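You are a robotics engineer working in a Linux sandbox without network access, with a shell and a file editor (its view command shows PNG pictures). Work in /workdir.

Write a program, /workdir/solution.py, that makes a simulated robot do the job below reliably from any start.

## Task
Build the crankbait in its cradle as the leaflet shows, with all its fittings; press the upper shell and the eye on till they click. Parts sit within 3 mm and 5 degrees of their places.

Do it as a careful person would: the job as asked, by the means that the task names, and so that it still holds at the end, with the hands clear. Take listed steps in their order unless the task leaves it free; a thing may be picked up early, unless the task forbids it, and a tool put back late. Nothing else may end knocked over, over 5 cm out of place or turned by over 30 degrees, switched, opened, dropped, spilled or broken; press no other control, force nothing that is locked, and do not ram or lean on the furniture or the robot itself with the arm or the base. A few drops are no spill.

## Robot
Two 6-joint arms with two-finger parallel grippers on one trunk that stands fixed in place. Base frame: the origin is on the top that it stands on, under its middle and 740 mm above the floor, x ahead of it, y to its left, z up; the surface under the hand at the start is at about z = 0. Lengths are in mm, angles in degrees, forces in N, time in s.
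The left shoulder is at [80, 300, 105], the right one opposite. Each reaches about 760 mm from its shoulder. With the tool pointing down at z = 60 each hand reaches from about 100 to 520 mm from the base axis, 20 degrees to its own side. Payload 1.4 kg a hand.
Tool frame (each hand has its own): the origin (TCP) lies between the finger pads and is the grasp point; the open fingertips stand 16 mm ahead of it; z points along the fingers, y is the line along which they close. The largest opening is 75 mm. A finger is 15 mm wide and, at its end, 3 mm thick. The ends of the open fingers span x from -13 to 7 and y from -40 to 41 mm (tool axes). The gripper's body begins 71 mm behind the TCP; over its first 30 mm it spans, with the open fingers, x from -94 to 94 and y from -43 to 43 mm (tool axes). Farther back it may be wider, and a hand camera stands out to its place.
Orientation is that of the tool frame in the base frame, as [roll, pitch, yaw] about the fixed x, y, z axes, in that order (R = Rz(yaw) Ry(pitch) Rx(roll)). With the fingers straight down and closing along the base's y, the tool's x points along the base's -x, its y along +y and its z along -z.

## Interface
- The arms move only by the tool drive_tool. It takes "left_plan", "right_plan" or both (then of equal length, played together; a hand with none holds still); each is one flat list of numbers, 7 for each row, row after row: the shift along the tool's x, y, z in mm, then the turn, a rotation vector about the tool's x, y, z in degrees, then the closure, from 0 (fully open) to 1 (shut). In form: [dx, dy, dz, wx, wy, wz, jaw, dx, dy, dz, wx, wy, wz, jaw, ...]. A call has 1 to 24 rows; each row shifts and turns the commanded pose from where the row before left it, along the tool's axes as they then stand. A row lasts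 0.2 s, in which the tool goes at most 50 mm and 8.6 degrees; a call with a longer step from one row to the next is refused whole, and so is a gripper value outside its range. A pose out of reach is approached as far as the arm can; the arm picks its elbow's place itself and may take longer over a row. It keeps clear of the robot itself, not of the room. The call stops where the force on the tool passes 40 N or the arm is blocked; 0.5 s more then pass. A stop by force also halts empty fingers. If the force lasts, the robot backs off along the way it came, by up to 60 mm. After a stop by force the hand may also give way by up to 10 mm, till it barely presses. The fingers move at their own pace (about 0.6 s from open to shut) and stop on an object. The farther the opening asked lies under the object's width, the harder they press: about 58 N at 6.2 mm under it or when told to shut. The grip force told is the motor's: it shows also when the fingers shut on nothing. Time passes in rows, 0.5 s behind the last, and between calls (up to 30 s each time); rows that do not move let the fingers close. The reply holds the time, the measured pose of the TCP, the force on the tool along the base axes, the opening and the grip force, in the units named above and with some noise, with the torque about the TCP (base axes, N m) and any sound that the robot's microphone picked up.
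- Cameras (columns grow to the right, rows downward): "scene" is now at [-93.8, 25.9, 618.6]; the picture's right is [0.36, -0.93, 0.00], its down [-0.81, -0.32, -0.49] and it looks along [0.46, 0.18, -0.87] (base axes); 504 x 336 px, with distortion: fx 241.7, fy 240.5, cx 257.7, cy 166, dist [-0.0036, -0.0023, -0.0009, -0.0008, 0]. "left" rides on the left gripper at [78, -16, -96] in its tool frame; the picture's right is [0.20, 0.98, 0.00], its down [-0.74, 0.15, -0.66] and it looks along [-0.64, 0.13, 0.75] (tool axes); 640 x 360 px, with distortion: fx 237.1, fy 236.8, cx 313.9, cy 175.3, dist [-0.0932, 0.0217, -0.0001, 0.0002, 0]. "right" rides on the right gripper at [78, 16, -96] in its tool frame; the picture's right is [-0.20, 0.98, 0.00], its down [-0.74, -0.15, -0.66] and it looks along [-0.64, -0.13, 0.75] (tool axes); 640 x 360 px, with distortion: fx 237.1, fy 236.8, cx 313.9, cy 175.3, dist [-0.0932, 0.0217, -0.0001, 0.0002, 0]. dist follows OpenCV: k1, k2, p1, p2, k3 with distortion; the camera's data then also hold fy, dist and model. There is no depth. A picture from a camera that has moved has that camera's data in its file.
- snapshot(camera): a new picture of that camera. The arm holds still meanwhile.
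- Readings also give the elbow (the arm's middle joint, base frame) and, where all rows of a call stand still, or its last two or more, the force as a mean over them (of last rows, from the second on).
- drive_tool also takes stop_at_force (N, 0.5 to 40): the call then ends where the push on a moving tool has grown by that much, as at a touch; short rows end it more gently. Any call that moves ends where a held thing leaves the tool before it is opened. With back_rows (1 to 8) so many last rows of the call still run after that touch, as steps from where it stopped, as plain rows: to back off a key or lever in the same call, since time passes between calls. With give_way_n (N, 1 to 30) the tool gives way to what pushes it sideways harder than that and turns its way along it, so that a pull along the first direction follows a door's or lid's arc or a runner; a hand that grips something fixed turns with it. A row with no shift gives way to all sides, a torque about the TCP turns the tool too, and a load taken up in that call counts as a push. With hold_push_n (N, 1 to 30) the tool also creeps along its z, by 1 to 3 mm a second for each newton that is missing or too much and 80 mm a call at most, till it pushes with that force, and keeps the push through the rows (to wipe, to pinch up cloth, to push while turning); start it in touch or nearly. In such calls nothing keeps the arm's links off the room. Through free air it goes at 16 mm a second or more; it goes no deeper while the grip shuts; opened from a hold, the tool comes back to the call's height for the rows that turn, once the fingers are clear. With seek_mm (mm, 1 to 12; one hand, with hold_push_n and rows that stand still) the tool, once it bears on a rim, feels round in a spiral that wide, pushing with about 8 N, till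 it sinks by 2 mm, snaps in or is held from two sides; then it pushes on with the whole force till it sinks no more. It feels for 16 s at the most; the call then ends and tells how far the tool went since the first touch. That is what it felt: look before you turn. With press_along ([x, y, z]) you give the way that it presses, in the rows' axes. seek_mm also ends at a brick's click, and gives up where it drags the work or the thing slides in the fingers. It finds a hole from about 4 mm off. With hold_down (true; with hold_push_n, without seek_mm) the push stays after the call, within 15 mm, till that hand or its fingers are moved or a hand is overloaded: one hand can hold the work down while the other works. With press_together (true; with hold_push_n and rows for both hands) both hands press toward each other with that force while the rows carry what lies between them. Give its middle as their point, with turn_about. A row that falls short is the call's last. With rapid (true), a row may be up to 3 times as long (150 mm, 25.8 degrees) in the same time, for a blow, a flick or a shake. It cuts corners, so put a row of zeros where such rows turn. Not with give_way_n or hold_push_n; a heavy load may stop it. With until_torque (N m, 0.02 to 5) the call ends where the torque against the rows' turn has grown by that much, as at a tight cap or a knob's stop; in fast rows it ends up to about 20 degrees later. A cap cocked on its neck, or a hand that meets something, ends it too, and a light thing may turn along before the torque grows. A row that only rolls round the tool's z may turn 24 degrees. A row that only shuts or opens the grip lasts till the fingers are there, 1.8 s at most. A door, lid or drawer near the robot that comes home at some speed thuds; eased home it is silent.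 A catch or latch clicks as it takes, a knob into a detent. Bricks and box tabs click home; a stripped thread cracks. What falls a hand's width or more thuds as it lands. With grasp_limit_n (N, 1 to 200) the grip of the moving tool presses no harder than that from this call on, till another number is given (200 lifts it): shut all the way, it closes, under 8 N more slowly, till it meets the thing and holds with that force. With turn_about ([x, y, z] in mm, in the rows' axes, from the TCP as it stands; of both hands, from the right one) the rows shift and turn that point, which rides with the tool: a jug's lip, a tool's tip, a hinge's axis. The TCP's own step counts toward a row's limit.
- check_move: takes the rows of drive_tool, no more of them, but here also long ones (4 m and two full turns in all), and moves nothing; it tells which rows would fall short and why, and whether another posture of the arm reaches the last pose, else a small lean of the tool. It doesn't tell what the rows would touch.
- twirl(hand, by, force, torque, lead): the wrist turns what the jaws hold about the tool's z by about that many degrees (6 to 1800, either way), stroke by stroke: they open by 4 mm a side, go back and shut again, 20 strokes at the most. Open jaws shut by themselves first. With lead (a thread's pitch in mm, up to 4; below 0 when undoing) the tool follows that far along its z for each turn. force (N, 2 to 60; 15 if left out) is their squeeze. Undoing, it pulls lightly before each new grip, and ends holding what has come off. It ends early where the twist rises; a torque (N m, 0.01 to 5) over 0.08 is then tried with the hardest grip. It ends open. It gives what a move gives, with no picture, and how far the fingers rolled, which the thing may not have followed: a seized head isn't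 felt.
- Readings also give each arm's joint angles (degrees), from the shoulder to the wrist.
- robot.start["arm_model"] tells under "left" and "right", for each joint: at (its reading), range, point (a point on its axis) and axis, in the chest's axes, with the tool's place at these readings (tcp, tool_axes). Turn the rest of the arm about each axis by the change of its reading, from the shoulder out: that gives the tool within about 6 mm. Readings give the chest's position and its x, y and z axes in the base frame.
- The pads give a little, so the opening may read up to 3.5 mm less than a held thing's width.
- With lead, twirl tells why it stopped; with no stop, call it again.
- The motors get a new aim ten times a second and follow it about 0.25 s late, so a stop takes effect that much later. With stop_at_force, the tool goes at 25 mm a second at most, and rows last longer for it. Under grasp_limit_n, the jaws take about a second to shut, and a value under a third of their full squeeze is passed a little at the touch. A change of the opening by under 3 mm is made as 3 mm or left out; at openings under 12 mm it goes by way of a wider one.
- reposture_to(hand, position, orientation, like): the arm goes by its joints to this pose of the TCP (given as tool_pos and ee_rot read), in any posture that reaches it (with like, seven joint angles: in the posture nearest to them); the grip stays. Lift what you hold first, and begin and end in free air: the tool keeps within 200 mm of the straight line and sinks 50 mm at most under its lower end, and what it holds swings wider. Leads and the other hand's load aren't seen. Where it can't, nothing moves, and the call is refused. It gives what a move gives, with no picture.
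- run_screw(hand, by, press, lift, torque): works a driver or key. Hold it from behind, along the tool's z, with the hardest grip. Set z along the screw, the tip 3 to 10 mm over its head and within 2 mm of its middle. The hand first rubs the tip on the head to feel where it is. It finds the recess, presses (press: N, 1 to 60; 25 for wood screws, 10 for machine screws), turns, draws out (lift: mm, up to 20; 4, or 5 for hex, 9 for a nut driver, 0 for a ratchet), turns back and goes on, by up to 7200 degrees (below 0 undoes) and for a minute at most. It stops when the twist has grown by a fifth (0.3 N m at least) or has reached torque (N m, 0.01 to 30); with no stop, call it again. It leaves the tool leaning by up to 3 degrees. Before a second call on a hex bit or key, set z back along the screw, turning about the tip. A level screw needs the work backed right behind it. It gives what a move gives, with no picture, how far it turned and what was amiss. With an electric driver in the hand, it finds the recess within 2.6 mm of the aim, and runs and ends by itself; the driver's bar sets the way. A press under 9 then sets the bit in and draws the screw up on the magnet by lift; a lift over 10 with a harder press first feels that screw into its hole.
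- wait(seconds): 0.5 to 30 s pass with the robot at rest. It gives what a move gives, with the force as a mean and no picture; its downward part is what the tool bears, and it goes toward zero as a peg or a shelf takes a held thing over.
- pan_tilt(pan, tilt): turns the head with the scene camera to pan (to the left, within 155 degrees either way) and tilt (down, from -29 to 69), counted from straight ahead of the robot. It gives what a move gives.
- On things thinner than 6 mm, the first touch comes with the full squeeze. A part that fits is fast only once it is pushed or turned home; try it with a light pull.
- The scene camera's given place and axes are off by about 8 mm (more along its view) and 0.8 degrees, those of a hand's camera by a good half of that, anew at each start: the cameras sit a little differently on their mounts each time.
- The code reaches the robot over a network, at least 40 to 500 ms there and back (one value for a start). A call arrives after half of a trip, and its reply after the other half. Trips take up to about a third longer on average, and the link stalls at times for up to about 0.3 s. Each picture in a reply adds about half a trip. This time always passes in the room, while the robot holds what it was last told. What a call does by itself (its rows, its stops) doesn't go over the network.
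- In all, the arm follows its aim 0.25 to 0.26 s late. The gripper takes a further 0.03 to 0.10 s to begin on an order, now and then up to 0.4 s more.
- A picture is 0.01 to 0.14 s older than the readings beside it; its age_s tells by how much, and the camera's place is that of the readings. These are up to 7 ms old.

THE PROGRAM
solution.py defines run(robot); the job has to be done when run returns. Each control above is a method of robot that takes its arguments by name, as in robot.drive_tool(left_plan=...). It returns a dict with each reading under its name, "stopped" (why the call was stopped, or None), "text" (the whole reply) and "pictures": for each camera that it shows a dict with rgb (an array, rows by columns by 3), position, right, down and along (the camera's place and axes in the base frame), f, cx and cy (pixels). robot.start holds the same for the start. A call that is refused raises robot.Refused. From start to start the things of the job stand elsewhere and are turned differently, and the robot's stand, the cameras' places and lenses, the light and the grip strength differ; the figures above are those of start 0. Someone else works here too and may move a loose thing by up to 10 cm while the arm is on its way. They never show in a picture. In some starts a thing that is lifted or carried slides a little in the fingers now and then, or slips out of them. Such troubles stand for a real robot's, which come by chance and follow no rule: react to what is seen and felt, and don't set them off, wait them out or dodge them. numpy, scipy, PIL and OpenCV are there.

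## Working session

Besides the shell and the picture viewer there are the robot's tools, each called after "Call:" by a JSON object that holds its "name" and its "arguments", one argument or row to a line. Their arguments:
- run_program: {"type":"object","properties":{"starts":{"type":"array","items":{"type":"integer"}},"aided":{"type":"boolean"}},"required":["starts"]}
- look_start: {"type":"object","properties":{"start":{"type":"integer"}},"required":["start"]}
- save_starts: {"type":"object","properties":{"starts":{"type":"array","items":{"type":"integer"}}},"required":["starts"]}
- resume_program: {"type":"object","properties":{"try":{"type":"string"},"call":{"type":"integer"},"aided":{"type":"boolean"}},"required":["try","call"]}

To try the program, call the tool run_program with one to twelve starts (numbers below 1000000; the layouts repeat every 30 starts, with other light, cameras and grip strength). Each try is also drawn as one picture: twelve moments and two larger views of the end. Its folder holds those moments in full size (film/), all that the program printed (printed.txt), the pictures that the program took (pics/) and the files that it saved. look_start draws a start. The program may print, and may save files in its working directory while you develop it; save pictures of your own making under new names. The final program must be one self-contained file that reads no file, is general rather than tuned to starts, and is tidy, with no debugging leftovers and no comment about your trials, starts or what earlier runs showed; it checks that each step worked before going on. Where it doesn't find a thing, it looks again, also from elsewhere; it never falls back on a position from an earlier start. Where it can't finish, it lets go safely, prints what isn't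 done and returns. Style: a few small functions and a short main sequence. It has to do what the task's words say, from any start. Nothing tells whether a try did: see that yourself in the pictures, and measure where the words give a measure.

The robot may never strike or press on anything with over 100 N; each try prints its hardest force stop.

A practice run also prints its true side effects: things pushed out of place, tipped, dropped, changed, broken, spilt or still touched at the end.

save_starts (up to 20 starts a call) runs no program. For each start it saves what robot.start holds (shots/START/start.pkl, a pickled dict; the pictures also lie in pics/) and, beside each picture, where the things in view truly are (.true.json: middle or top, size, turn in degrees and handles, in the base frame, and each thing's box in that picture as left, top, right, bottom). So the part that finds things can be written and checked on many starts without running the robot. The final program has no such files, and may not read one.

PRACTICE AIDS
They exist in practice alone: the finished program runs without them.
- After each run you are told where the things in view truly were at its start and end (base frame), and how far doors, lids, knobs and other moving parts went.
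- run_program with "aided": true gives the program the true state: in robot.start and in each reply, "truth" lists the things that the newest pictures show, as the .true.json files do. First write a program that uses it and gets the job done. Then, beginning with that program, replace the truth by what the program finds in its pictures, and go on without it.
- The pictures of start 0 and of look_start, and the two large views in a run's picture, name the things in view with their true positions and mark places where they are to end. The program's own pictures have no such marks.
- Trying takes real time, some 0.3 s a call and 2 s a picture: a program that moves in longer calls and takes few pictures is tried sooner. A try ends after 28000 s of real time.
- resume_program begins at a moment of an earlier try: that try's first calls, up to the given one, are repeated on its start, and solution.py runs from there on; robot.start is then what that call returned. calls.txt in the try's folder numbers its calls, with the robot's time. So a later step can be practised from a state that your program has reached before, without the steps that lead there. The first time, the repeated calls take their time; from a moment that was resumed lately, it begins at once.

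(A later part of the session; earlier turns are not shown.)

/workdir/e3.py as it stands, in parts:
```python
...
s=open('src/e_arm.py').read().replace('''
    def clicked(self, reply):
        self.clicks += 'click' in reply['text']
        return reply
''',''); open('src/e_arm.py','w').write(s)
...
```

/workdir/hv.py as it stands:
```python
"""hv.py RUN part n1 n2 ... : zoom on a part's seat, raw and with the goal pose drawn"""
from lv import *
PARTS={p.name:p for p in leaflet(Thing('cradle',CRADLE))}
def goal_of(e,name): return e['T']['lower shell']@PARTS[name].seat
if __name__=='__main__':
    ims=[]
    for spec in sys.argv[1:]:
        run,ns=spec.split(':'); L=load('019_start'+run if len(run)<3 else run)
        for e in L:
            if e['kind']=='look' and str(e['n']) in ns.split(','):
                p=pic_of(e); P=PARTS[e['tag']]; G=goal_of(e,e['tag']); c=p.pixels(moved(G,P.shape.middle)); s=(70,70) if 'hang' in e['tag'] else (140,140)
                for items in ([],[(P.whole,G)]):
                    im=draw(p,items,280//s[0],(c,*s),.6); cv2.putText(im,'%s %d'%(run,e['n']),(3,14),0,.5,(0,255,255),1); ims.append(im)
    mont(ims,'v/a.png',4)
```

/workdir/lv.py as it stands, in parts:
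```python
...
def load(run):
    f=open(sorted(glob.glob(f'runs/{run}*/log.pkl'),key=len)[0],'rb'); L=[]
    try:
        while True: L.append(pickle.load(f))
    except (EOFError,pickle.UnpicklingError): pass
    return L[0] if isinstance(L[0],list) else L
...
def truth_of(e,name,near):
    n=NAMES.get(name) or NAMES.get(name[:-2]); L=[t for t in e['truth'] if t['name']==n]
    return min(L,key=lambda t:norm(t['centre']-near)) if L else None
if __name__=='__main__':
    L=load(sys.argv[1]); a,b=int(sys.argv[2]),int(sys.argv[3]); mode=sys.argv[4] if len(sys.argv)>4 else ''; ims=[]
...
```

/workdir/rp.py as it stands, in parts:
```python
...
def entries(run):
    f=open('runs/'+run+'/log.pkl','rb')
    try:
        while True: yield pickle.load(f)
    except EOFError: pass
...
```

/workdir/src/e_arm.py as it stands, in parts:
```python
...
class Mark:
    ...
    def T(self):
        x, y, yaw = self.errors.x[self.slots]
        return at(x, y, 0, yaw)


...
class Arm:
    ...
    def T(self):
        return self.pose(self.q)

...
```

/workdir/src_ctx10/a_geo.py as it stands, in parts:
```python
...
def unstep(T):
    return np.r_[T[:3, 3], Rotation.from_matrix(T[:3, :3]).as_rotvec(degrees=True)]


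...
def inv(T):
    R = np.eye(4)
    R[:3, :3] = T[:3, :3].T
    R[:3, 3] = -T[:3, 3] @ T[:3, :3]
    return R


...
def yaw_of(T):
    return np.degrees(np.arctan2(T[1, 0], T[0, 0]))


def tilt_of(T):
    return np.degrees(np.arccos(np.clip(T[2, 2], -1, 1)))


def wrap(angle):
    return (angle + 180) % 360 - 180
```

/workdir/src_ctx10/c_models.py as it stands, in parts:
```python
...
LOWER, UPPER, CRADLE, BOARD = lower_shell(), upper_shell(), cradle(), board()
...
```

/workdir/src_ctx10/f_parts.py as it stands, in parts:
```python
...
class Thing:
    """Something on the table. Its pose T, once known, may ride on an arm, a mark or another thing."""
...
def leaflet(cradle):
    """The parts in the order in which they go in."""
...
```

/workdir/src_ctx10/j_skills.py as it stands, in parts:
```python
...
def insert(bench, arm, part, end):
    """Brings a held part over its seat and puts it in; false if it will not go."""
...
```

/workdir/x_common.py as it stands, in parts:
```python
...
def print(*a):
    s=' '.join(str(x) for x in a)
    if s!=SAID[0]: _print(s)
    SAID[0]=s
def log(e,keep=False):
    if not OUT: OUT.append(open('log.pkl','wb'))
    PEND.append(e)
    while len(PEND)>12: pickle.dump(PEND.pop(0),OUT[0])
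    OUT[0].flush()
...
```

View /workdir/v/a.png

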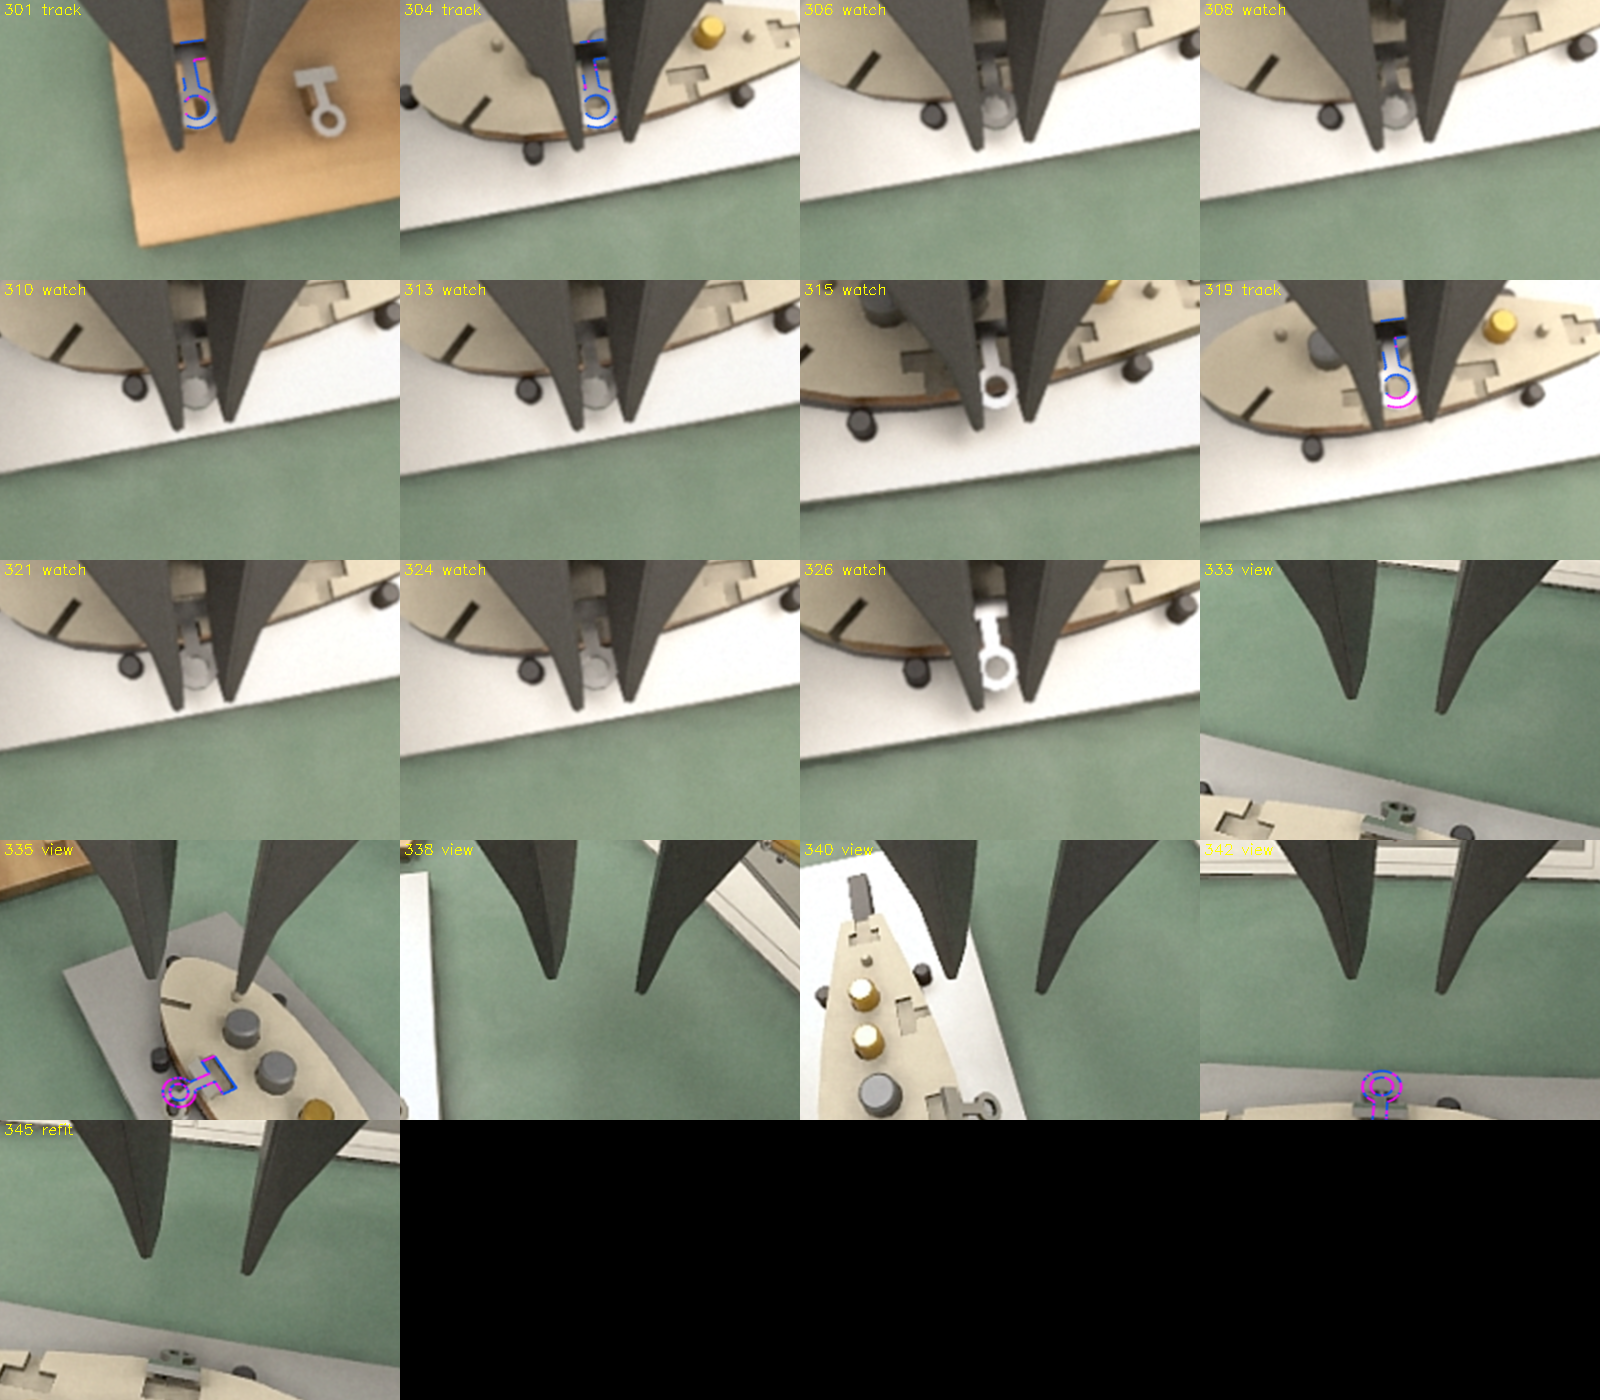

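```bash
cd /workdir && cat iv.py; cat /tmp/p2_*.txt | wc -l; cat > q21.py <<'EOF'
from lv import *
def light(d):
  f=open(d+'/log.pkl','rb'); L=[]
  try:
    while True:
        e=pickle.load(f); e.pop('rgb',None); e.pop('start',None); L.append(e)
  except Exception: pass
  return L
PARTS={p.name:p for p in leaflet(Thing('cradle',CRADLE))}
def rel(e):
    p=PARTS[e['tag']]; S=e['T'][p.host.name]@p.seat; T=e['T'][e['tag']]; b=inv(S)@T
    t=truth_of(e,e['tag'],T[:3,3]); return b,t,S
if __name__=='__main__':
 rows=[]; seats=[]
 for d in sorted(glob.glob('runs/'+sys.argv[1]+'_start*')):
  if not os.path.exists(d+'/log.pkl'): continue
  L=light(d); looks=[]
  for e in L:
    if e['kind']=='look': looks.append(e)
    if e['kind']=='note' and e['text'].startswith('hook_in'):
        o=''
        for l in looks[-2:]:
            b,t,S=rel(l); o+=' | %s t%d'%(b[:3,3].round(1),tilt_of(b))+(' true z%d t%d y%d'%(t['centre'][2],t['tilt'],wrap(t['yaw']-yaw_of(S))) if t else '')
        rows.append('%-8s %-9s %s%s F%.0f q%s lean %d'%(e['tag'],d[6:].replace('_start','.')+':%d'%e['n'],e['text'][8],o,l['push'],l['q'][1:3].round(),np.degrees(np.arcsin(-l['tool'][2,0]))))
    if e['kind']=='note' and e['text'].startswith('seated'):
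        l=looks[-1]; f=l['fits'][-1] if l['fits'] else None
        if f:
            t=truth_of(l,e['tag'],f[1][:3,3]); b,_,S=rel(l)
            seats.append((e['tag'].split()[0],'%s%s%.2f'%(d[7:].replace('_start','.')+':',e['text'][7],f[2])+(' z%d t%d'%(t['centre'][2],t['tilt']) if t and (e['text'][7]=='F' or t['tilt']>3) else '')))
 print('\n'.join(sorted(rows)))
 for k in sorted({s[0] for s in seats}): print(k,'  '.join(s[1] for s in seats if s[0]==k))
EOF
python3 q21.py '02[12]' | cut -c1-900 | head -80
```

```text
"""iv.py RUN a b : believed minus true pose of the tagged part, relative to the lower shell"""
from hv import *
def rel(e):
    P=PARTS[e['tag']]; S=e['T']['lower shell']; mid=moved(e['T'][e['tag']],P.whole.middle) if e['tag'] in e['T'] else None
    t=truth_of(e,e['tag'],mid if mid is not None else S[:3,3]); c=[x for x in e['truth'] if x['name']=='lure cradle']
    if not t or not c or mid is None: return ''
    C=at(*c[0]['centre'][:2],0,c[0]['yaw'])@at(-12,0,24); g=moved(P.seat if e['tag']!='eye' else P.seat,P.whole.middle)
    B=inv(S@P.seat)@e['T'][e['tag']]
    return 'belief %s rot %s | true %s y%d t%d'%((moved(inv(S),mid)-g).round(1),unstep(B)[3:].round(0),(moved(inv(C),t['centre'])-g).round(0),wrap(t['yaw']-c[0]['yaw']-yaw_of(P.seat)),t['tilt'])
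if __name__=='__main__':
    L=load('019_start'+sys.argv[1] if len(sys.argv[1])<3 else sys.argv[1]); np.set_printoptions(precision=1)
    for e in L:
        if e['kind']=='look' and int(sys.argv[2])<=e['n']<=int(sys.argv[3]):
            f=[f for f in e['fits'] if f[0] and f[0][0].lower()[:3]==e['tag'][:3]]
            print(e['n'],''.join(c for c in e['where'] if not c.isdigit()),e['side'][0],'F%.0f'%e['push'],''.join(s[0] for s in e['seen']),'s%.2f'%f[-1][2] if f else '',rel(e))
19
fin      21.17:407 T | [ 1.  -1.   7.3] t12 true z36 t13 y0 | [-0.5  0.5  1.2] t0 true z24 t0 y-1 F-1 q[43. 64.] lean 19
fin      22.15:392 F | [ 1.  -1.3  6.6] t12 true z36 t13 y0 | [-2.4  0.2 -0.8] t0 true z23 t1 y0 F0 q[  9. 115.] lean 0
fin      22.15:402 T | [ 1.1 -1.1  7.6] t12 true z37 t13 y0 | [-1.8  0.2 -1.4] t0 true z23 t1 y0 F1 q[ 10. 114.] lean 0
fin      22.71:563 T | [1.1 0.4 7.4] t12 true z36 t13 y0 | [-0.2  0.9 -0.2] t0 true z23 t0 y0 F0 q[22. 99.] lean 19
fin      22.72:507 T | [ 1.5 -0.6  7.8] t12 true z36 t13 y0 | [-0.5  0.8 -0.1] t0 true z23 t1 y-1 F0 q[ 15. 108.] lean 19
fin      22.89:529 F | [ 0.5 -0.7  6.6] t12 true z36 t12 y0 | [-8.4  8.5  2.6] t2 true z25 t3 y0 F2 q[  1. 125.] lean -7
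fin      22.89:541 T | [ 1.3 -1.6  6.9] t12 true z36 t12 y0 | [-1.5  0.3 -1. ] t0 true z22 t0 y0 F-1 q[  3. 125.] lean -10
hanger 1 21.17:286 T | [-1.9 -0.6  8.2] t12 true z32 t12 y-1 | [0.6 0.8 0.8] t0 true z23 t1 y-1 F1 q[26. 94.] lean 0
hanger 1 21.9:256  T | [-1.7 -1.3  7.5] t12 true z32 t12 y1 | [0.4 1.  0.2] t0 true z23 t4 y0 F2 q[36. 78.] lean 9
hanger 1 22.15:279 T | [-1.1 -1.7  5.5] t12 true z30 t13 y0 | [0.4 0.6 1.6] t0 true z24 t2 y0 F-0 q[26. 93.] lean -1
hanger 1 22.65:315 F | [-0.2 -1.8  5.7] t12 true z30 t12 y-1 | [16.8  6.5  3.1] t2 true z26 t4 y1 F2 q[54. 50.] lean -20
hanger 1 22.65:326 T | [-1.8 -1.4  3.8] t12 true z28 t11 y0 | [ 0.8 -0.9  0.7] t0 true z24 t9 y0 F2 q[53. 53.] lean -22
hanger 1 22.67:293 T | [-1.  -2.   6.7] t12 true z30 t12 y0 | [ 0.5  0.6 -0.4] t0 true z22 t6 y0 F3 q[27. 91.] lean 20
hanger 1 22.71:471 T | [-0.3 -1.3  7.3] t12 true z31 t12 y-1 | [ 0.3  0.8 -0.6] t0 true z22 t6 y-1 F2 q[32. 85.] lean 29
hanger 1 22.72:422 T | [-2.3 -1.5  6.2] t12 true z31 t12 y-1 | [0.6 1.1 0.4] t0 true z23 t1 y0 F1 q[32. 83.] lean 19
hanger 1 22.89:341 F | [-0.9 -1.2  6.7] t12 true z31 t13 y0 | [2.  1.9 2. ] t0 true z24 t1 y0 F1 q[35. 86.] lean -19
hanger 1 22.89:351 T | [-1.8 -1.2  6.4] t12 true z30 t13 y-1 | [0.4 0.5 1.9] t0 true z24 t2 y-1 F1 q[34. 86.] lean -19
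hanger 2 21.17:315 T | [-1.3 -0.8  8.2] t12 true z33 t12 y-2 | [ 0.3  0.9 -0.4] t0 true z22 t3 y-1 F0 q[30. 86.] lean 8
hanger 2 21.9:309  F | [-1.9 -2.   8.6] t12 true z35 t8 y0 | [14.5  8.   2.3] t3 true z26 t8 y0 F0 q[25. 97.] lean -13
hanger 2 21.9:319  T | [-1.7 -1.6  7.8] t12 true z33 t9 y-1 | [ 0.3  1.1 -1. ] t0 true z23 t3 y0 F-0 q[27. 96.] lean -17
hanger 2 22.15:309 T | [-1.5 -1.9  8.3] t12 true z32 t15 y0 | [1.  0.5 0.6] t0 true z23 t0 y1 F0 q[ 21. 100.] lean 7
hanger 2 22.71:504 T | [-2.2 -0.6  7. ] t12 true z32 t13 y0 | [ 1.   0.1 -1. ] t0 true z22 t2 y0 F0 q[ 14. 110.] lean 0
hanger 2 22.72:449 T | [-1.8 -1.7  6.4] t12 true z30 t12 y-1 | [0.6 0.1 0.6] t0 true z23 t2 y0 F1 q[30. 88.] lean 29
hanger 2 22.89:379 F | [-1.4 -0.7  7. ] t12 true z32 t12 y-1 | [8.4 7.9 5.5] t2 true z28 t3 y-1 F1 q[29. 96.] lean -23
hanger 2 22.89:393 F | [-1.  -0.6  7.1] t12 true z32 t16 y0 | [0.5 1.  4. ] t0 true z26 t7 y0 F2 q[ 24. 100.] lean -16
hanger 2 22.89:401 F | [-1.4 -0.9  7.8] t12 true z32 t15 y-2 | [8.7 8.2 7. ] t2 true z29 t1 y-1 F1 q[28. 97.] lean -22
hanger 2 22.89:442 T | [-1.2 -0.8  7.2] t12 true z32 t13 y0 | [ 0.6  0.9 -1.5] t0 true z22 t8 y0 F0 q[ -4. 136.] lean -20
lip      21.17:343 T | [ 2.3  0.5 13.6] t11 true z40 t12 y-1 | [-1.5  1.2 -0.6] t0 true z24 t1 y-1 F2 q[23. 97.] lean 0
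lip      21.9:349  F | [ 3.1  0.9 14.2] t11 true z39 t11 y0 | [-0.1  2.1  3.4] t0 true z27 t0 y0 F2 q[43. 67.] lean -13
lip      21.9:363  F | [ 2.  -0.4 14.6] t11 true z41 t12 y0 | [-1.   0.6  5.5] t0 true z30 t0 y0 F2 q[41. 69.] lean -13
lip      21.9:373  F | [ 1.7  0.5 15.1] t11 true z39 t7 y0 | [-6.  15.2 10.2] t2 true z33 t10 y0 F4 q[46. 64.] lean -20
lip      21.9:415  F | [ 4.6 -0.6 17.3] t12 true z36 t36 y-8 | [-2.4  0.5 13.4] t0 true z31 t39 y-1 F2 q[51. 70.] lean -48
lip      21.9:437  F | [ 7.9  4.  11. ] t10 true z30 t33 y-6 | [-4.4  0.7 13. ] t1 true z31 t38 y-1 F11 q[51. 69.] lean -48
lip      21.9:454  F | [ 3.7  2.3 11.6] t11 true z30 t35 y-7 | [ 4.5  0.5 12.5] t4 true z31 t37 y-3 F6 q[48. 74.] lean -46
lip      22.15:339 T | [ 2.3  0.7 14.4] t11 true z40 t12 y0 | [-0.4  0.9  3.3] t0 true z28 t1 y0 F3 q[39. 70.] lean 8
lip      22.71:533 T | [ 3.5  0.6 15.6] t11 true z41 t12 y0 | [-0.2  0.8  0.6] t0 true z25 t2 y-1 F2 q[  1. 121.] lean 5
lip      22.72:480 T | [ 3.2  0.2 13.3] t11 true z40 t13 y0 | [-2.3  1.   0.2] t0 true z25 t1 y0 F2 q[40. 68.] lean 9
lip      22.89:472 T | [ 1.6  0.2 13.8] t11 true z40 t12 y0 | [-0.7  0.8  2.4] t0 true z27 t1 y0 F2 q[20. 99.] lean 8
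eye 2.15:T0.64  2.72:T0.71  2.89:T0.59
fin 1.17:T0.86  2.15:T0.84  2.71:T0.79  2.72:T0.85  2.89:T0.84
hanger 1.17:T0.85  1.17:T0.87  1.9:T0.89  1.9:T0.74  2.15:T0.73  2.15:T0.83  2.65:F0.48 z20 t43  2.67:T0.75  2.71:T0.82  2.71:T0.84  2.72:T0.89  2.72:T0.93  2.89:T0.68  2.89:T0.73
lip 1.17:T0.80  2.15:T0.75  2.71:T0.86  2.72:T0.77  2.89:T0.81
lower 1.17:T0.86  1.17:F0.00 z10 t0  1.9:T0.88  1.9:T0.73  1.9:T0.69  2.1:T0.81  2.1:T0.82  2.13:T0.94  2.15:T0.83  2.60:T0.94  2.60:T0.95  2.63:T0.63  2.65:T0.87  2.67:T0.96  2.71:T0.87  2.71:T0.91  2.72:T0.90  2.89:T0.91  2.89:T0.92
rattle 1.17:T0.97  1.17:T0.99  1.9:T0.99  1.9:T0.94  2.1:T0.94  2.1:T0.98  2.15:T1.00  2.15:T0.98  2.65:T0.99  2.65:T0.98  2.67:T0.89  2.67:T1.00  2.71:T0.59 z29 t52  2.71:T0.99  2.72:T0.95  2.72:T1.00  2.89:T0.95  2.89:T0.99
upper 1.17:T0.81  2.15:T0.86  2.72:F0.50 z32 t0  2.72:T0.82  2.89:T0.74
weight 1.17:T1.00  1.17:T0.99  1.9:T0.99  1.9:T0.91  2.1:T0.98 z23 t180  2.1:T0.97 z23 t180  2.15:T0.98  2.15:T0.96  2.60:T1.00  2.63:T0.96  2.65:T0.98  2.65:T0.98  2.67:T1.00  2.67:T0.97  2.71:T1.00  2.71:T0.98  2.72:T0.97  2.72:T0.98  2.89:T0.99  2.89:T0.99
```

```bash
cd /workdir && python3 iv.py 022_start89 366 445 | cut -c1-200 | head -30;  python3 lv.py 022_start89 370 402 cv | cut -c1-170 | grep -v "hanger 2 " | head -30
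```

```text
368 pick<fetch<advance l F-1 b  belief [-228.9  182.1    1.3] rot [  0.   0. 148.] | true [-228.  184.    2.] y146 t3
370 track<pick<fetch l F0 b s0.93 belief [-230.2  181.9   35.8] rot [ -0.  -0. 148.] | true [-231.  184.   36.] y146 t3
373 track<hover<insert l F2 c s0.74 belief [-3.2 -0.2 38. ] rot [-2.  1. -1.] | true [-3.  1. 39.] y-1 t3
375 watch<line_up<hook_in l F-0 cl  belief [-1.9  0.6  8.7] rot [-11.   6.   0.] | true [-2.  1.  9.] y-1 t12
377 watch<line_up<hook_in l F-0 cl  belief [-1.1 -0.3  9. ] rot [-11.   6.   0.] | true [-1.  1. 10.] y-1 t12
379 watch<hook_in<g l F1 cl  belief [8.2 7.9 5.2] rot [ 1. -2. -1.] | true [9. 9. 6.] y-1 t3
383 track<hover<insert l F-0 c s0.81 belief [ 1.4  1.3 37. ] rot [-0. -0. -1.] | true [ 2.  2. 38.] y-1 t2
385 watch<line_up<hook_in l F0 l  belief [-2.8 -1.4  9.9] rot [-11.   6.   0.] | true [-2. -0. 10.] y0 t16
387 watch<line_up<hook_in l F-1 l  belief [-2.  -0.4  9.1] rot [-11.   6.  -0.] | true [-1.  1. 10.] y0 t16
389 watch<line_up<hook_in l F0 cl  belief [-1.3  0.   9.7] rot [-11.   6.   0.] | true [-1.  1. 10.] y0 t16
391 watch<line_up<hook_in l F-1 cl  belief [-0.8 -0.2  9. ] rot [-11.   6.  -0.] | true [ 0.  1. 10.] y0 t16
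393 watch<hook_in<g l F2 cl  belief [0.4 1.  4.1] rot [-1.  0. -0.] | true [2. 2. 4.] y0 t7
397 track<hover<insert l F1 c s0.79 belief [ 0.5  0.6 40.3] rot [-1.  0. -0.] | true [ 2.  1. 41.] y1 t7
399 watch<line_up<hook_in l F-1 cl  belief [-1.2 -0.5  9.7] rot [-11.   6.  -0.] | true [-0. -0. 10.] y-2 t15
401 watch<hook_in<g l F1 cl  belief [8.6 8.2 6.7] rot [ 2. -2. -0.] | true [9. 9. 7.] y-2 t1
405 track<set_down<g l F-1 cbl s1.00 belief [-110.3  213.2    0.8] rot [ -0.   0. -33.] | true [-108.  217.    1.] y-34 t3
408 track<set_down<g l F-1 cl s0.82 belief [-110.5  218.1  -15.8] rot [  0.  -0. -33.] | true [-108.  222.  -16.] y-34 t2
414 view<seated<g l F1 cb  belief [ -0.   0. -24.] rot [0. 0. 0.] | true [  1.   1. -23.] y-1 t0
416 view<seated<g l F0 cb s0.92 belief [ -0.   0. -24.] rot [0. 0. 0.] | true [  1.   1. -23.] y-1 t0
418 view<examine<find l F-1 b s1.00 belief [-107.8  219.6  -16.8] rot [  1.  -0. -33.] | true [-106.  222.  -21.] y-34 t0
421 view<examine<find l F-0 cbl s1.00 belief [-111.7  219.4  -20.9] rot [ -2.   1. -32.] | true [-106.  222.  -21.] y-34 t0
425 refit<pick<fetch l F-1 b s1.00 belief [-111.4  218.5  -21. ] rot [  0.   0. -33.] | true [-106.  222.  -21.] y-34 t0
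427 refit<pick<fetch l F-1 b s1.00 belief [-111.5  219.2  -21. ] rot [  0.   0. -33.] | true [-106.  222.  -21.] y-34 t0
432 pick<fetch<advance l F1 b  belief [-111.6  219.   -21. ] rot [ -0.   0. -33.] | true [-107.  223.  -20.] y-33 t1
434 track<pick<fetch l F0 b s0.80 belief [-114.   219.3   15.6] rot [  0.   0. -33.] | true [-109.  223.   16.] y-34 t1
436 track<hover<insert l F0 cbl s0.80 belief [-3.9 -1.8 41. ] rot [-1.  1. -0.] | true [-3. -1. 42.] y-1 t2
438 watch<line_up<hook_in l F0 cbl  belief [ 0.4 -0.1  8.4] rot [-11.   6.  -0.] | true [1. 1. 9.] y-1 t13
440 watch<line_up<hook_in l F-0 cbl  belief [-0.9 -0.4  9.1] rot [-11.   6.   0.] | true [-0.  1. 10.] y-1 t13
442 watch<hook_in<g l F0 cbl  belief [ 0.6  0.9 -1.5] rot [-0. -0. -0.] | true [ 1.  1. -0.] y-1 t8
     #371 drive_tool left 24 t 789.3 [335.1, 179.3, 104.7] F [2.7, -1.5, 1.5] open 11.2 36.5 
     #372 drive_tool left 7 t 791.3 [334.8, 209.8, 74.9] F [0.0, -0.5, 1.6] open 11.2 36.9 
     #374 drive_tool left 14 t 796.5 [331.5, 210.0, 46.4] F [-1.8, 0.2, -0.4] open 11.2 36.5 
     #376 drive_tool left 12 t 800.2 [331.9, 210.9, 46.3] F [0.3, 0.4, -0.5] open 11.2 36.3 
     #378 drive_tool left 24 t 806.3 [322.2, 215.0, 41.8] F [-0.5, 0.8, 1.3] open 11.2 36.6 
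  >> hook_in False [8.4 7.9 5.5] q [ 5. 29. 96. 75. 77. 35.]
     #380 drive_tool left 2 t 808.3 [322.1, 214.1, 42.0] F [-1.2, 0.4, 0.8] open 11.2 36.9 
     #381 drive_tool left 7 t 810.3 [323.0, 213.8, 77.7] F [1.2, 1.1, 0.8] open 11.2 36.3 
     #382 drive_tool left 1 t 811.3 [331.7, 212.9, 74.0] F [-1.0, -1.5, -0.5] open 11.2 35.9 
     #384 drive_tool left 15 t 816.7 [332.7, 209.6, 47.3] F [-0.3, 1.2, 0.3] open 11.2 36.5 
     #386 drive_tool left 12 t 821.1 [331.0, 210.0, 46.7] F [-1.4, -0.1, -0.7] open 11.2 36.3 
     #388 drive_tool left 12 t 825.1 [330.6, 210.4, 47.1] F [0.2, 0.4, 0.0] open 11.2 36.4 
     #390 drive_tool left 12 t 828.6 [330.2, 210.5, 46.6] F [-1.6, -1.0, -1.2] open 11.2 36.5 
     #392 drive_tool left 24 t 834.6 [329.7, 212.1, 41.1] F [3.1, -0.5, 2.3] open 11.2 36.6 
  >> hook_in False [0.5 1.  4. ] q [  6.  24. 100.  70.  79.  39.]
     #394 drive_tool left 2 t 836.3 [331.0, 212.3, 41.6] F [-0.3, 0.8, -0.8] open 11.2 36.1 
     #395 drive_tool left 7 t 838.4 [330.6, 211.8, 77.6] F [0.7, -1.3, -0.7] open 11.2 36.4 
     #396 drive_tool left 1 t 839.4 [330.9, 212.3, 77.1] F [-0.6, 0.3, 0.7] open 11.2 36.4 
     #398 drive_tool left 14 t 843.9 [331.4, 212.0, 47.4] F [-0.8, 0.8, -0.8] open 11.2 36.5 
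     #400 drive_tool left 24 t 849.9 [321.1, 215.3, 43.0] F [-0.5, 0.4, 0.8] open 11.2 36.2 
  >> hook_in False [8.7 8.2 7. ] q [ 5. 28. 97. 74. 77. 35.]
     #402 drive_tool left 2 t 852.1 [321.5, 215.1, 43.3] F [-0.8, 0.8, -0.1] open 11.2 36.5 
```

View /workdir/v/a.png

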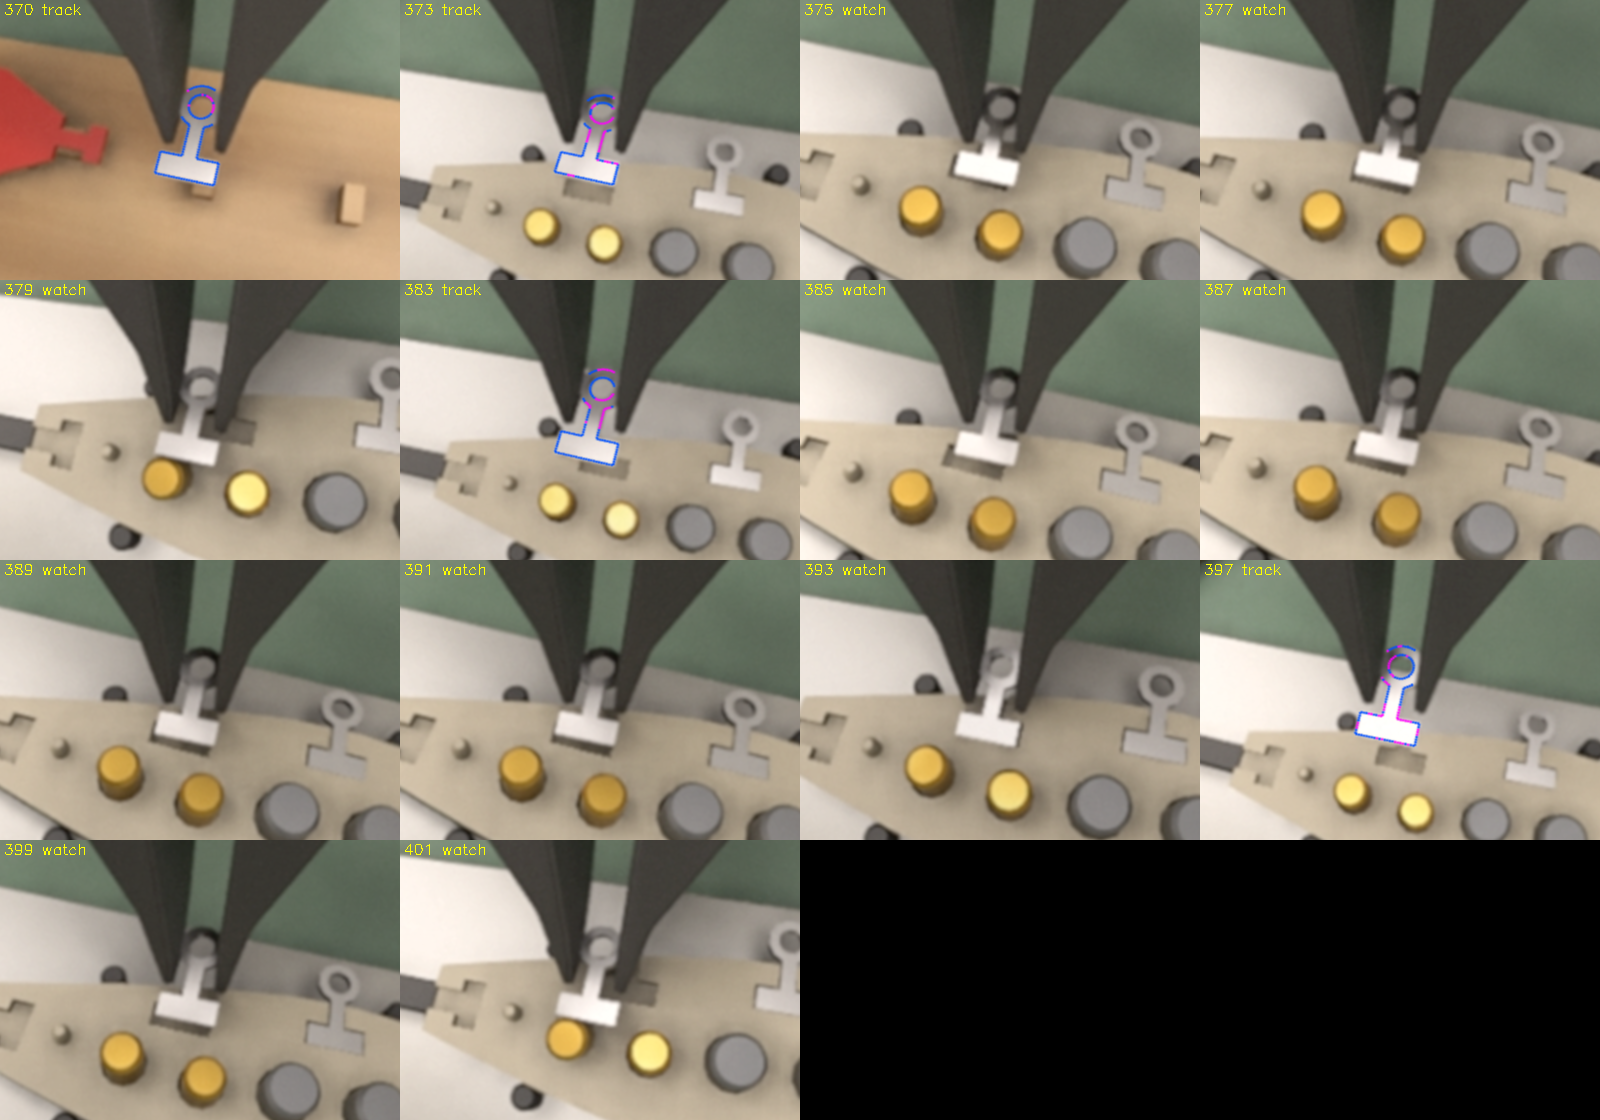

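```bash
cd /workdir && tr '\n' ' ' < runs/022_start71/printed.txt | cut -c1-900; echo; python3 lv.py 022_start71 0 900 > /tmp/o.txt; grep -n "rattle 1\|rattle 2\|>>" /tmp/o.txt | cut -c1-160 | sed -n 5,48p
```

```text
#57 lower shell; #97 weight 1; #133 weight 2; aside #195 rattle 1; the rattle 1 is not where it was; trying again the left arm does not reach there; trying again #241 rattle 2; the rattle 2 is not where it was; trying again work- the cradle has been moved; trying again #336 lower shell; aside #359 rattle 2; #400 hanger 1; the fingers missed the hanger 1; trying again #481 hanger 2; #511 lip; #540 fin; #572 upper shell; no hand can move the upper shell; trying again Stopped: the upper shell would not go in. Not done: upper shell, eye #646 cpu 434 rss ['312'] 

65:  >> set_down 
78:  >> work_in True [ 0.7 -0.3  2.9] q [20. 26. 95. 70. 81. 35.]
81:  >> seated True
82:#198 rattle 1 view<examine<find r tip [ 479.8 -117.7   68.3] o25.2 F-1.0 b fit [ 487.2 -105.3    2.4] y91.8 t89.6 s0.31 n79 true [483, -97, 10] y-139 t0
83:#200 rattle 1 view<examine<find r tip [470.6 -97.   63.2] o25.2 F0.8 cb fit [480.6 -91.    0.1] y2.8 t0.3 s0.90 n95 true [483, -97, 10] y-139 t0
84:#203 rattle 1 refit<pick<fetch r tip [478.9 -88.1  52.6] o21.8 F0.5 b fit [480. -91.  -0.] y-74.4 t0.0 s0.40 n92 true [483, -97, 10] y-139 t0
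85:#206 rattle 1 view<examine<find r tip [ 478.9 -113.4   61.9] o21.8 F1.1 b fit [ 487.2 -104.6    8.7] y98.3 t89.3 s0.35 n79 true [483, -97, 10] y-139 t0
86:#208 rattle 1 view<examine<find r tip [381.4 -69.5  79.4] o21.8 F0.6 b fit [374.9 -66.1  12.9] y-1.8 t0.9 s0.98 n92 true [378, -71, 22] y156 t0
87:#210 rattle 1 view<examine<find r tip [376.3 -64.7  85.8] o21.8 F-0.4 cbl fit [374.8 -66.7  13. ] y-1.6 t0.7 s0.94 n92 true [378, -71, 22] y156 t0
88:#214 rattle 1 refit<pick<fetch l tip [377.3 -62.6  64.3] o24.4 F-1.9 cbl fit [375.1 -66.5  12. ] y58.2 t0.0 s1.00 n92 true [378, -71, 22] y156 t0
89:#216 rattle 1 refit<pick<fetch l tip [374.3 -67.3  43.5] o24.4 F0.2 cbl fit [375.2 -66.3  12. ] y58.2 t0.0 s0.98 n92 true [378, -71, 22] y156 t0
90:#219 rattle 1 pick<fetch<advance l tip [373.  -66.   21.3] o9.6 F0.0 cbl 
91:#221 rattle 1 track<pick<fetch l tip [374.2 -67.   58.7] o9.6 F-1.1 cbl fit [374.9 -66.2  49.4] y58.1 t0.3 s0.94 n26 true [378, -71, 59] y157 t0
92:#223 rattle 1 track<hover<insert l tip [330.2 150.3  55.9] o9.6 F0.3 cbl fit [337.9 153.4  45.1] y18.2 t19.5 s0.95 n56 true [336, 147, 57] y115 t1
93:#226 rattle 1 track<hover<insert l tip [331.  155.8  66.5] o9.6 F0.6 cl fit [334.3 158.9  53.6] y43.5 t1.6 s0.94 n51 true [337, 153, 67] y142 t19
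94:#229 rattle 1 watch<line_up<work_in l tip [332.  154.1  41.1] o9.6 F-1.5 cl 
95:#232 rattle 1 watch<work_in<g l tip [332.1 152.9  33.4] o9.6 F-0.4 cl 
96:#234 rattle 1 watch<work_in<g l tip [332.6 153.4  32.9] o9.6 F1.2 cl 
97:  >> work_in True [ 1.3 -0.4  6.4] q [ 7. 35. 90. 77. 62. 47.]
98:#239 rattle 1 view<seated<g l tip [329.7 156.3  94.1] o21.5 F1.4 cl 
99:#241 rattle 1 view<seated<g l tip [345.9 159.2  93.6] o21.5 F0.0 cbl fit [333.5 155.   13.2] y0.6 t4.3 s0.59 n140 true [342, 155, 29] y149 t52
100:  >> seated True
101:#243 rattle 2 view<examine<find l tip [291.  210.2  65.6] o21.5 F1.2 cl fit [330.  153.   26.6] y159.7 t90.5 s0.97 n54 true [342, 155, 29] y149 t52
102:#245 rattle 2 view<examine<find l tip [311.5 259.   54.1] o21.5 F0.2 cbl fit [426.1 481.3  18.3] y-175.4 t92.1 s0.45 n94 true [342, 155, 29] y149 t52
103:#247 rattle 2 view<examine<find l tip [419.9 492.4  81.4] o21.5 F-1.7  fit [359.5 427.1  17.4] y131.4 t89.3 s0.03 n81 true [342, 155, 29] y149 t52
104:#249 rattle 2 view<survey<take_stock l tip [362.9  30.  162.3] o21.5 F-2.2 cbl 
105:#251 rattle 2 view<survey<take_stock l tip [267.8 442.6 170.1] o21.5 F0.6 cl 
106:#253 rattle 2 view<survey<take_stock l tip [470.6 307.8 167.1] o21.5 F-0.4 cl 
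107:#255 rattle 2 view<survey<take_stock l tip [143.4 511.3 131.1] o21.5 F0.2 cl 
108:#258 rattle 2 view<survey<take_stock l tip [454.6 534.5 169.1] o21.5 F-2.0  
109:#260 rattle 2 view<survey<take_stock l tip [427.2 358.4 165.5] o21.5 F1.8  
110:#262 rattle 2 view<survey<take_stock l tip [160.   60.  148.5] o21.5 F1.4 cb 
111:#264 rattle 2 view<survey<take_stock l tip [283.9  81.1 174. ] o21.5 F-0.9 cbl 
112:#268 rattle 2 view<survey<take_stock r tip [ 338.8 -334.2  160.3] o21.8 F-2.0 b 
113:#270 rattle 2 view<survey<take_stock r tip [ 428.4 -310.5  180.4] o21.8 F-2.2  
114:#272 rattle 2 view<survey<take_stock r tip [ 332.8 -315.6  166. ] o21.8 F1.5  
115:#274 rattle 2 view<survey<take_stock r tip [ 241.3 -248.9  121. ] o21.8 F0.6 b 
116:#276 rattle 2 view<survey<take_stock r tip [ 251.  -322.8  150.6] o21.8 F-1.4 b 
117:#278 rattle 2 view<survey<take_stock r tip [ 448.8 -350.3  114. ] o21.8 F0.4  
118:#280 rattle 2 view<survey<take_stock r tip [ 289.3 -338.4  144.7] o21.8 F0.0  
119:#282 rattle 2 view<survey<take_stock r tip [ 360.5 -216.3  159.1] o21.8 F0.6 b 
120:#284 rattle 2 view<survey<take_stock r tip [ 425.7 -349.7  140.4] o21.8 F-1.7  
121:#286 rattle 2 view<survey<take_stock r tip [ 435.1 -310.3  178.1] o21.8 F-2.2 b 
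122:#288 rattle 2 view<survey<take_stock r tip [ 543.3 -191.3  114.1] o21.8 F-0.8 b fit [478.7 -90.  -11.2] y-56.9 t98.6 s0.63 n90 true [483, -97, 10] y-139 t0
```

```bash
cd /workdir && python3 lv.py 022_start71 198 241 cvp | cut -c1-150 | grep -v "rattle 1 " | sed -n 12,34p; python3 - <<'EOF'
import os,sys; os.chdir('/workdir'); sys.path.insert(0,'.')
from rp import *
for e in entries('022_start71'):
    if e['kind']=='look' and e['n'] in (223,226): print(e['n'],unstep(inv(e['tool'])@e['T']['rattle 1']@e['grip']).round(1),[(f[0],round(f[2],2),f[3]) for f in e['fits']])
EOF
cat /tmp/p2_*.txt | wc -l
```

```text
     #217 drive_tool left 6 t 464.0 [376.0, -70.4, 43.0] F [0.5, 0.5, 0.6] open 24.4 0.1 
     #218 drive_tool left 1 t 465.5 [376.8, -70.5, 44.6] F [-1.6, 0.8, 0.0] open 9.6 44.8 
     #220 drive_tool left 7 t 468.5 [377.1, -71.8, 81.4] F [-4.8, 2.9, -1.1] open 9.6 44.9 
     #222 drive_tool left 7 t 471.6 [338.3, 146.9, 74.6] F [3.4, -1.7, 0.3] open 9.6 44.5 
     #224 drive_tool left 7 t 474.8 [336.8, 146.8, 108.8] F [1.5, 0.1, 0.8] open 9.6 43.9 
     #225 drive_tool left 5 t 476.8 [342.4, 158.6, 83.2] F [-2.8, -0.7, 0.6] open 9.6 44.3 
     #227 drive_tool left 14 t 481.1 [341.3, 156.4, 55.0] F [0.7, 0.5, -1.2] open 9.6 44.3 
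     #228 drive_tool left 12 t 484.2 [342.7, 156.0, 58.0] F [-1.1, -0.6, -1.5] open 9.6 44.4 
     #230 drive_tool left 5 t 486.6 [343.8, 155.3, 55.1] F [-0.9, 0.9, -1.1] open 9.6 44.0 
     #231 drive_tool left 12 t 489.7 [343.0, 155.4, 50.0] F [-1.4, -0.6, -0.4] open 9.6 44.2 
     #233 drive_tool left 12 t 493.5 [343.5, 155.2, 49.4] F [0.4, -0.2, 1.2] open 9.6 44.4 
  >> work_in True [ 1.3 -0.4  6.4] q [ 7. 35. 90. 77. 62. 47.]
     #235 drive_tool left 2 t 495.3 [343.5, 155.2, 49.7] F [-0.9, 0.4, -1.2] open 9.6 44.5 
     #236 drive_tool left 1 t 496.4 [343.7, 155.5, 49.8] F [-0.8, -0.5, -0.1] open 13.7 0.2 
     #237 drive_tool left 7 t 498.4 [345.1, 155.4, 85.5] F [0.4, 1.0, -0.4] open 21.5 0.1 
     #238 drive_tool left 6 t 500.9 [332.6, 149.2, 113.2] F [2.4, -0.9, 1.4] open 21.5 0.1 
     #240 drive_tool left 21 t 507.1 [349.9, 154.6, 112.3] F [1.5, -0.6, 0.0] open 21.5 0.1 
  >> seated True
223 [ 0.1 -0.2 -3.3  0.   0.1  0. ] [(['RATTLE'], np.float64(0.51), 25), (['RATTLE'], np.float64(0.95), 56)]
226 [  2.3   0.4  -1.2  -0.3 -20.4  -2.1] [(['RATTLE'], np.float64(0.94), 51)]
26
```

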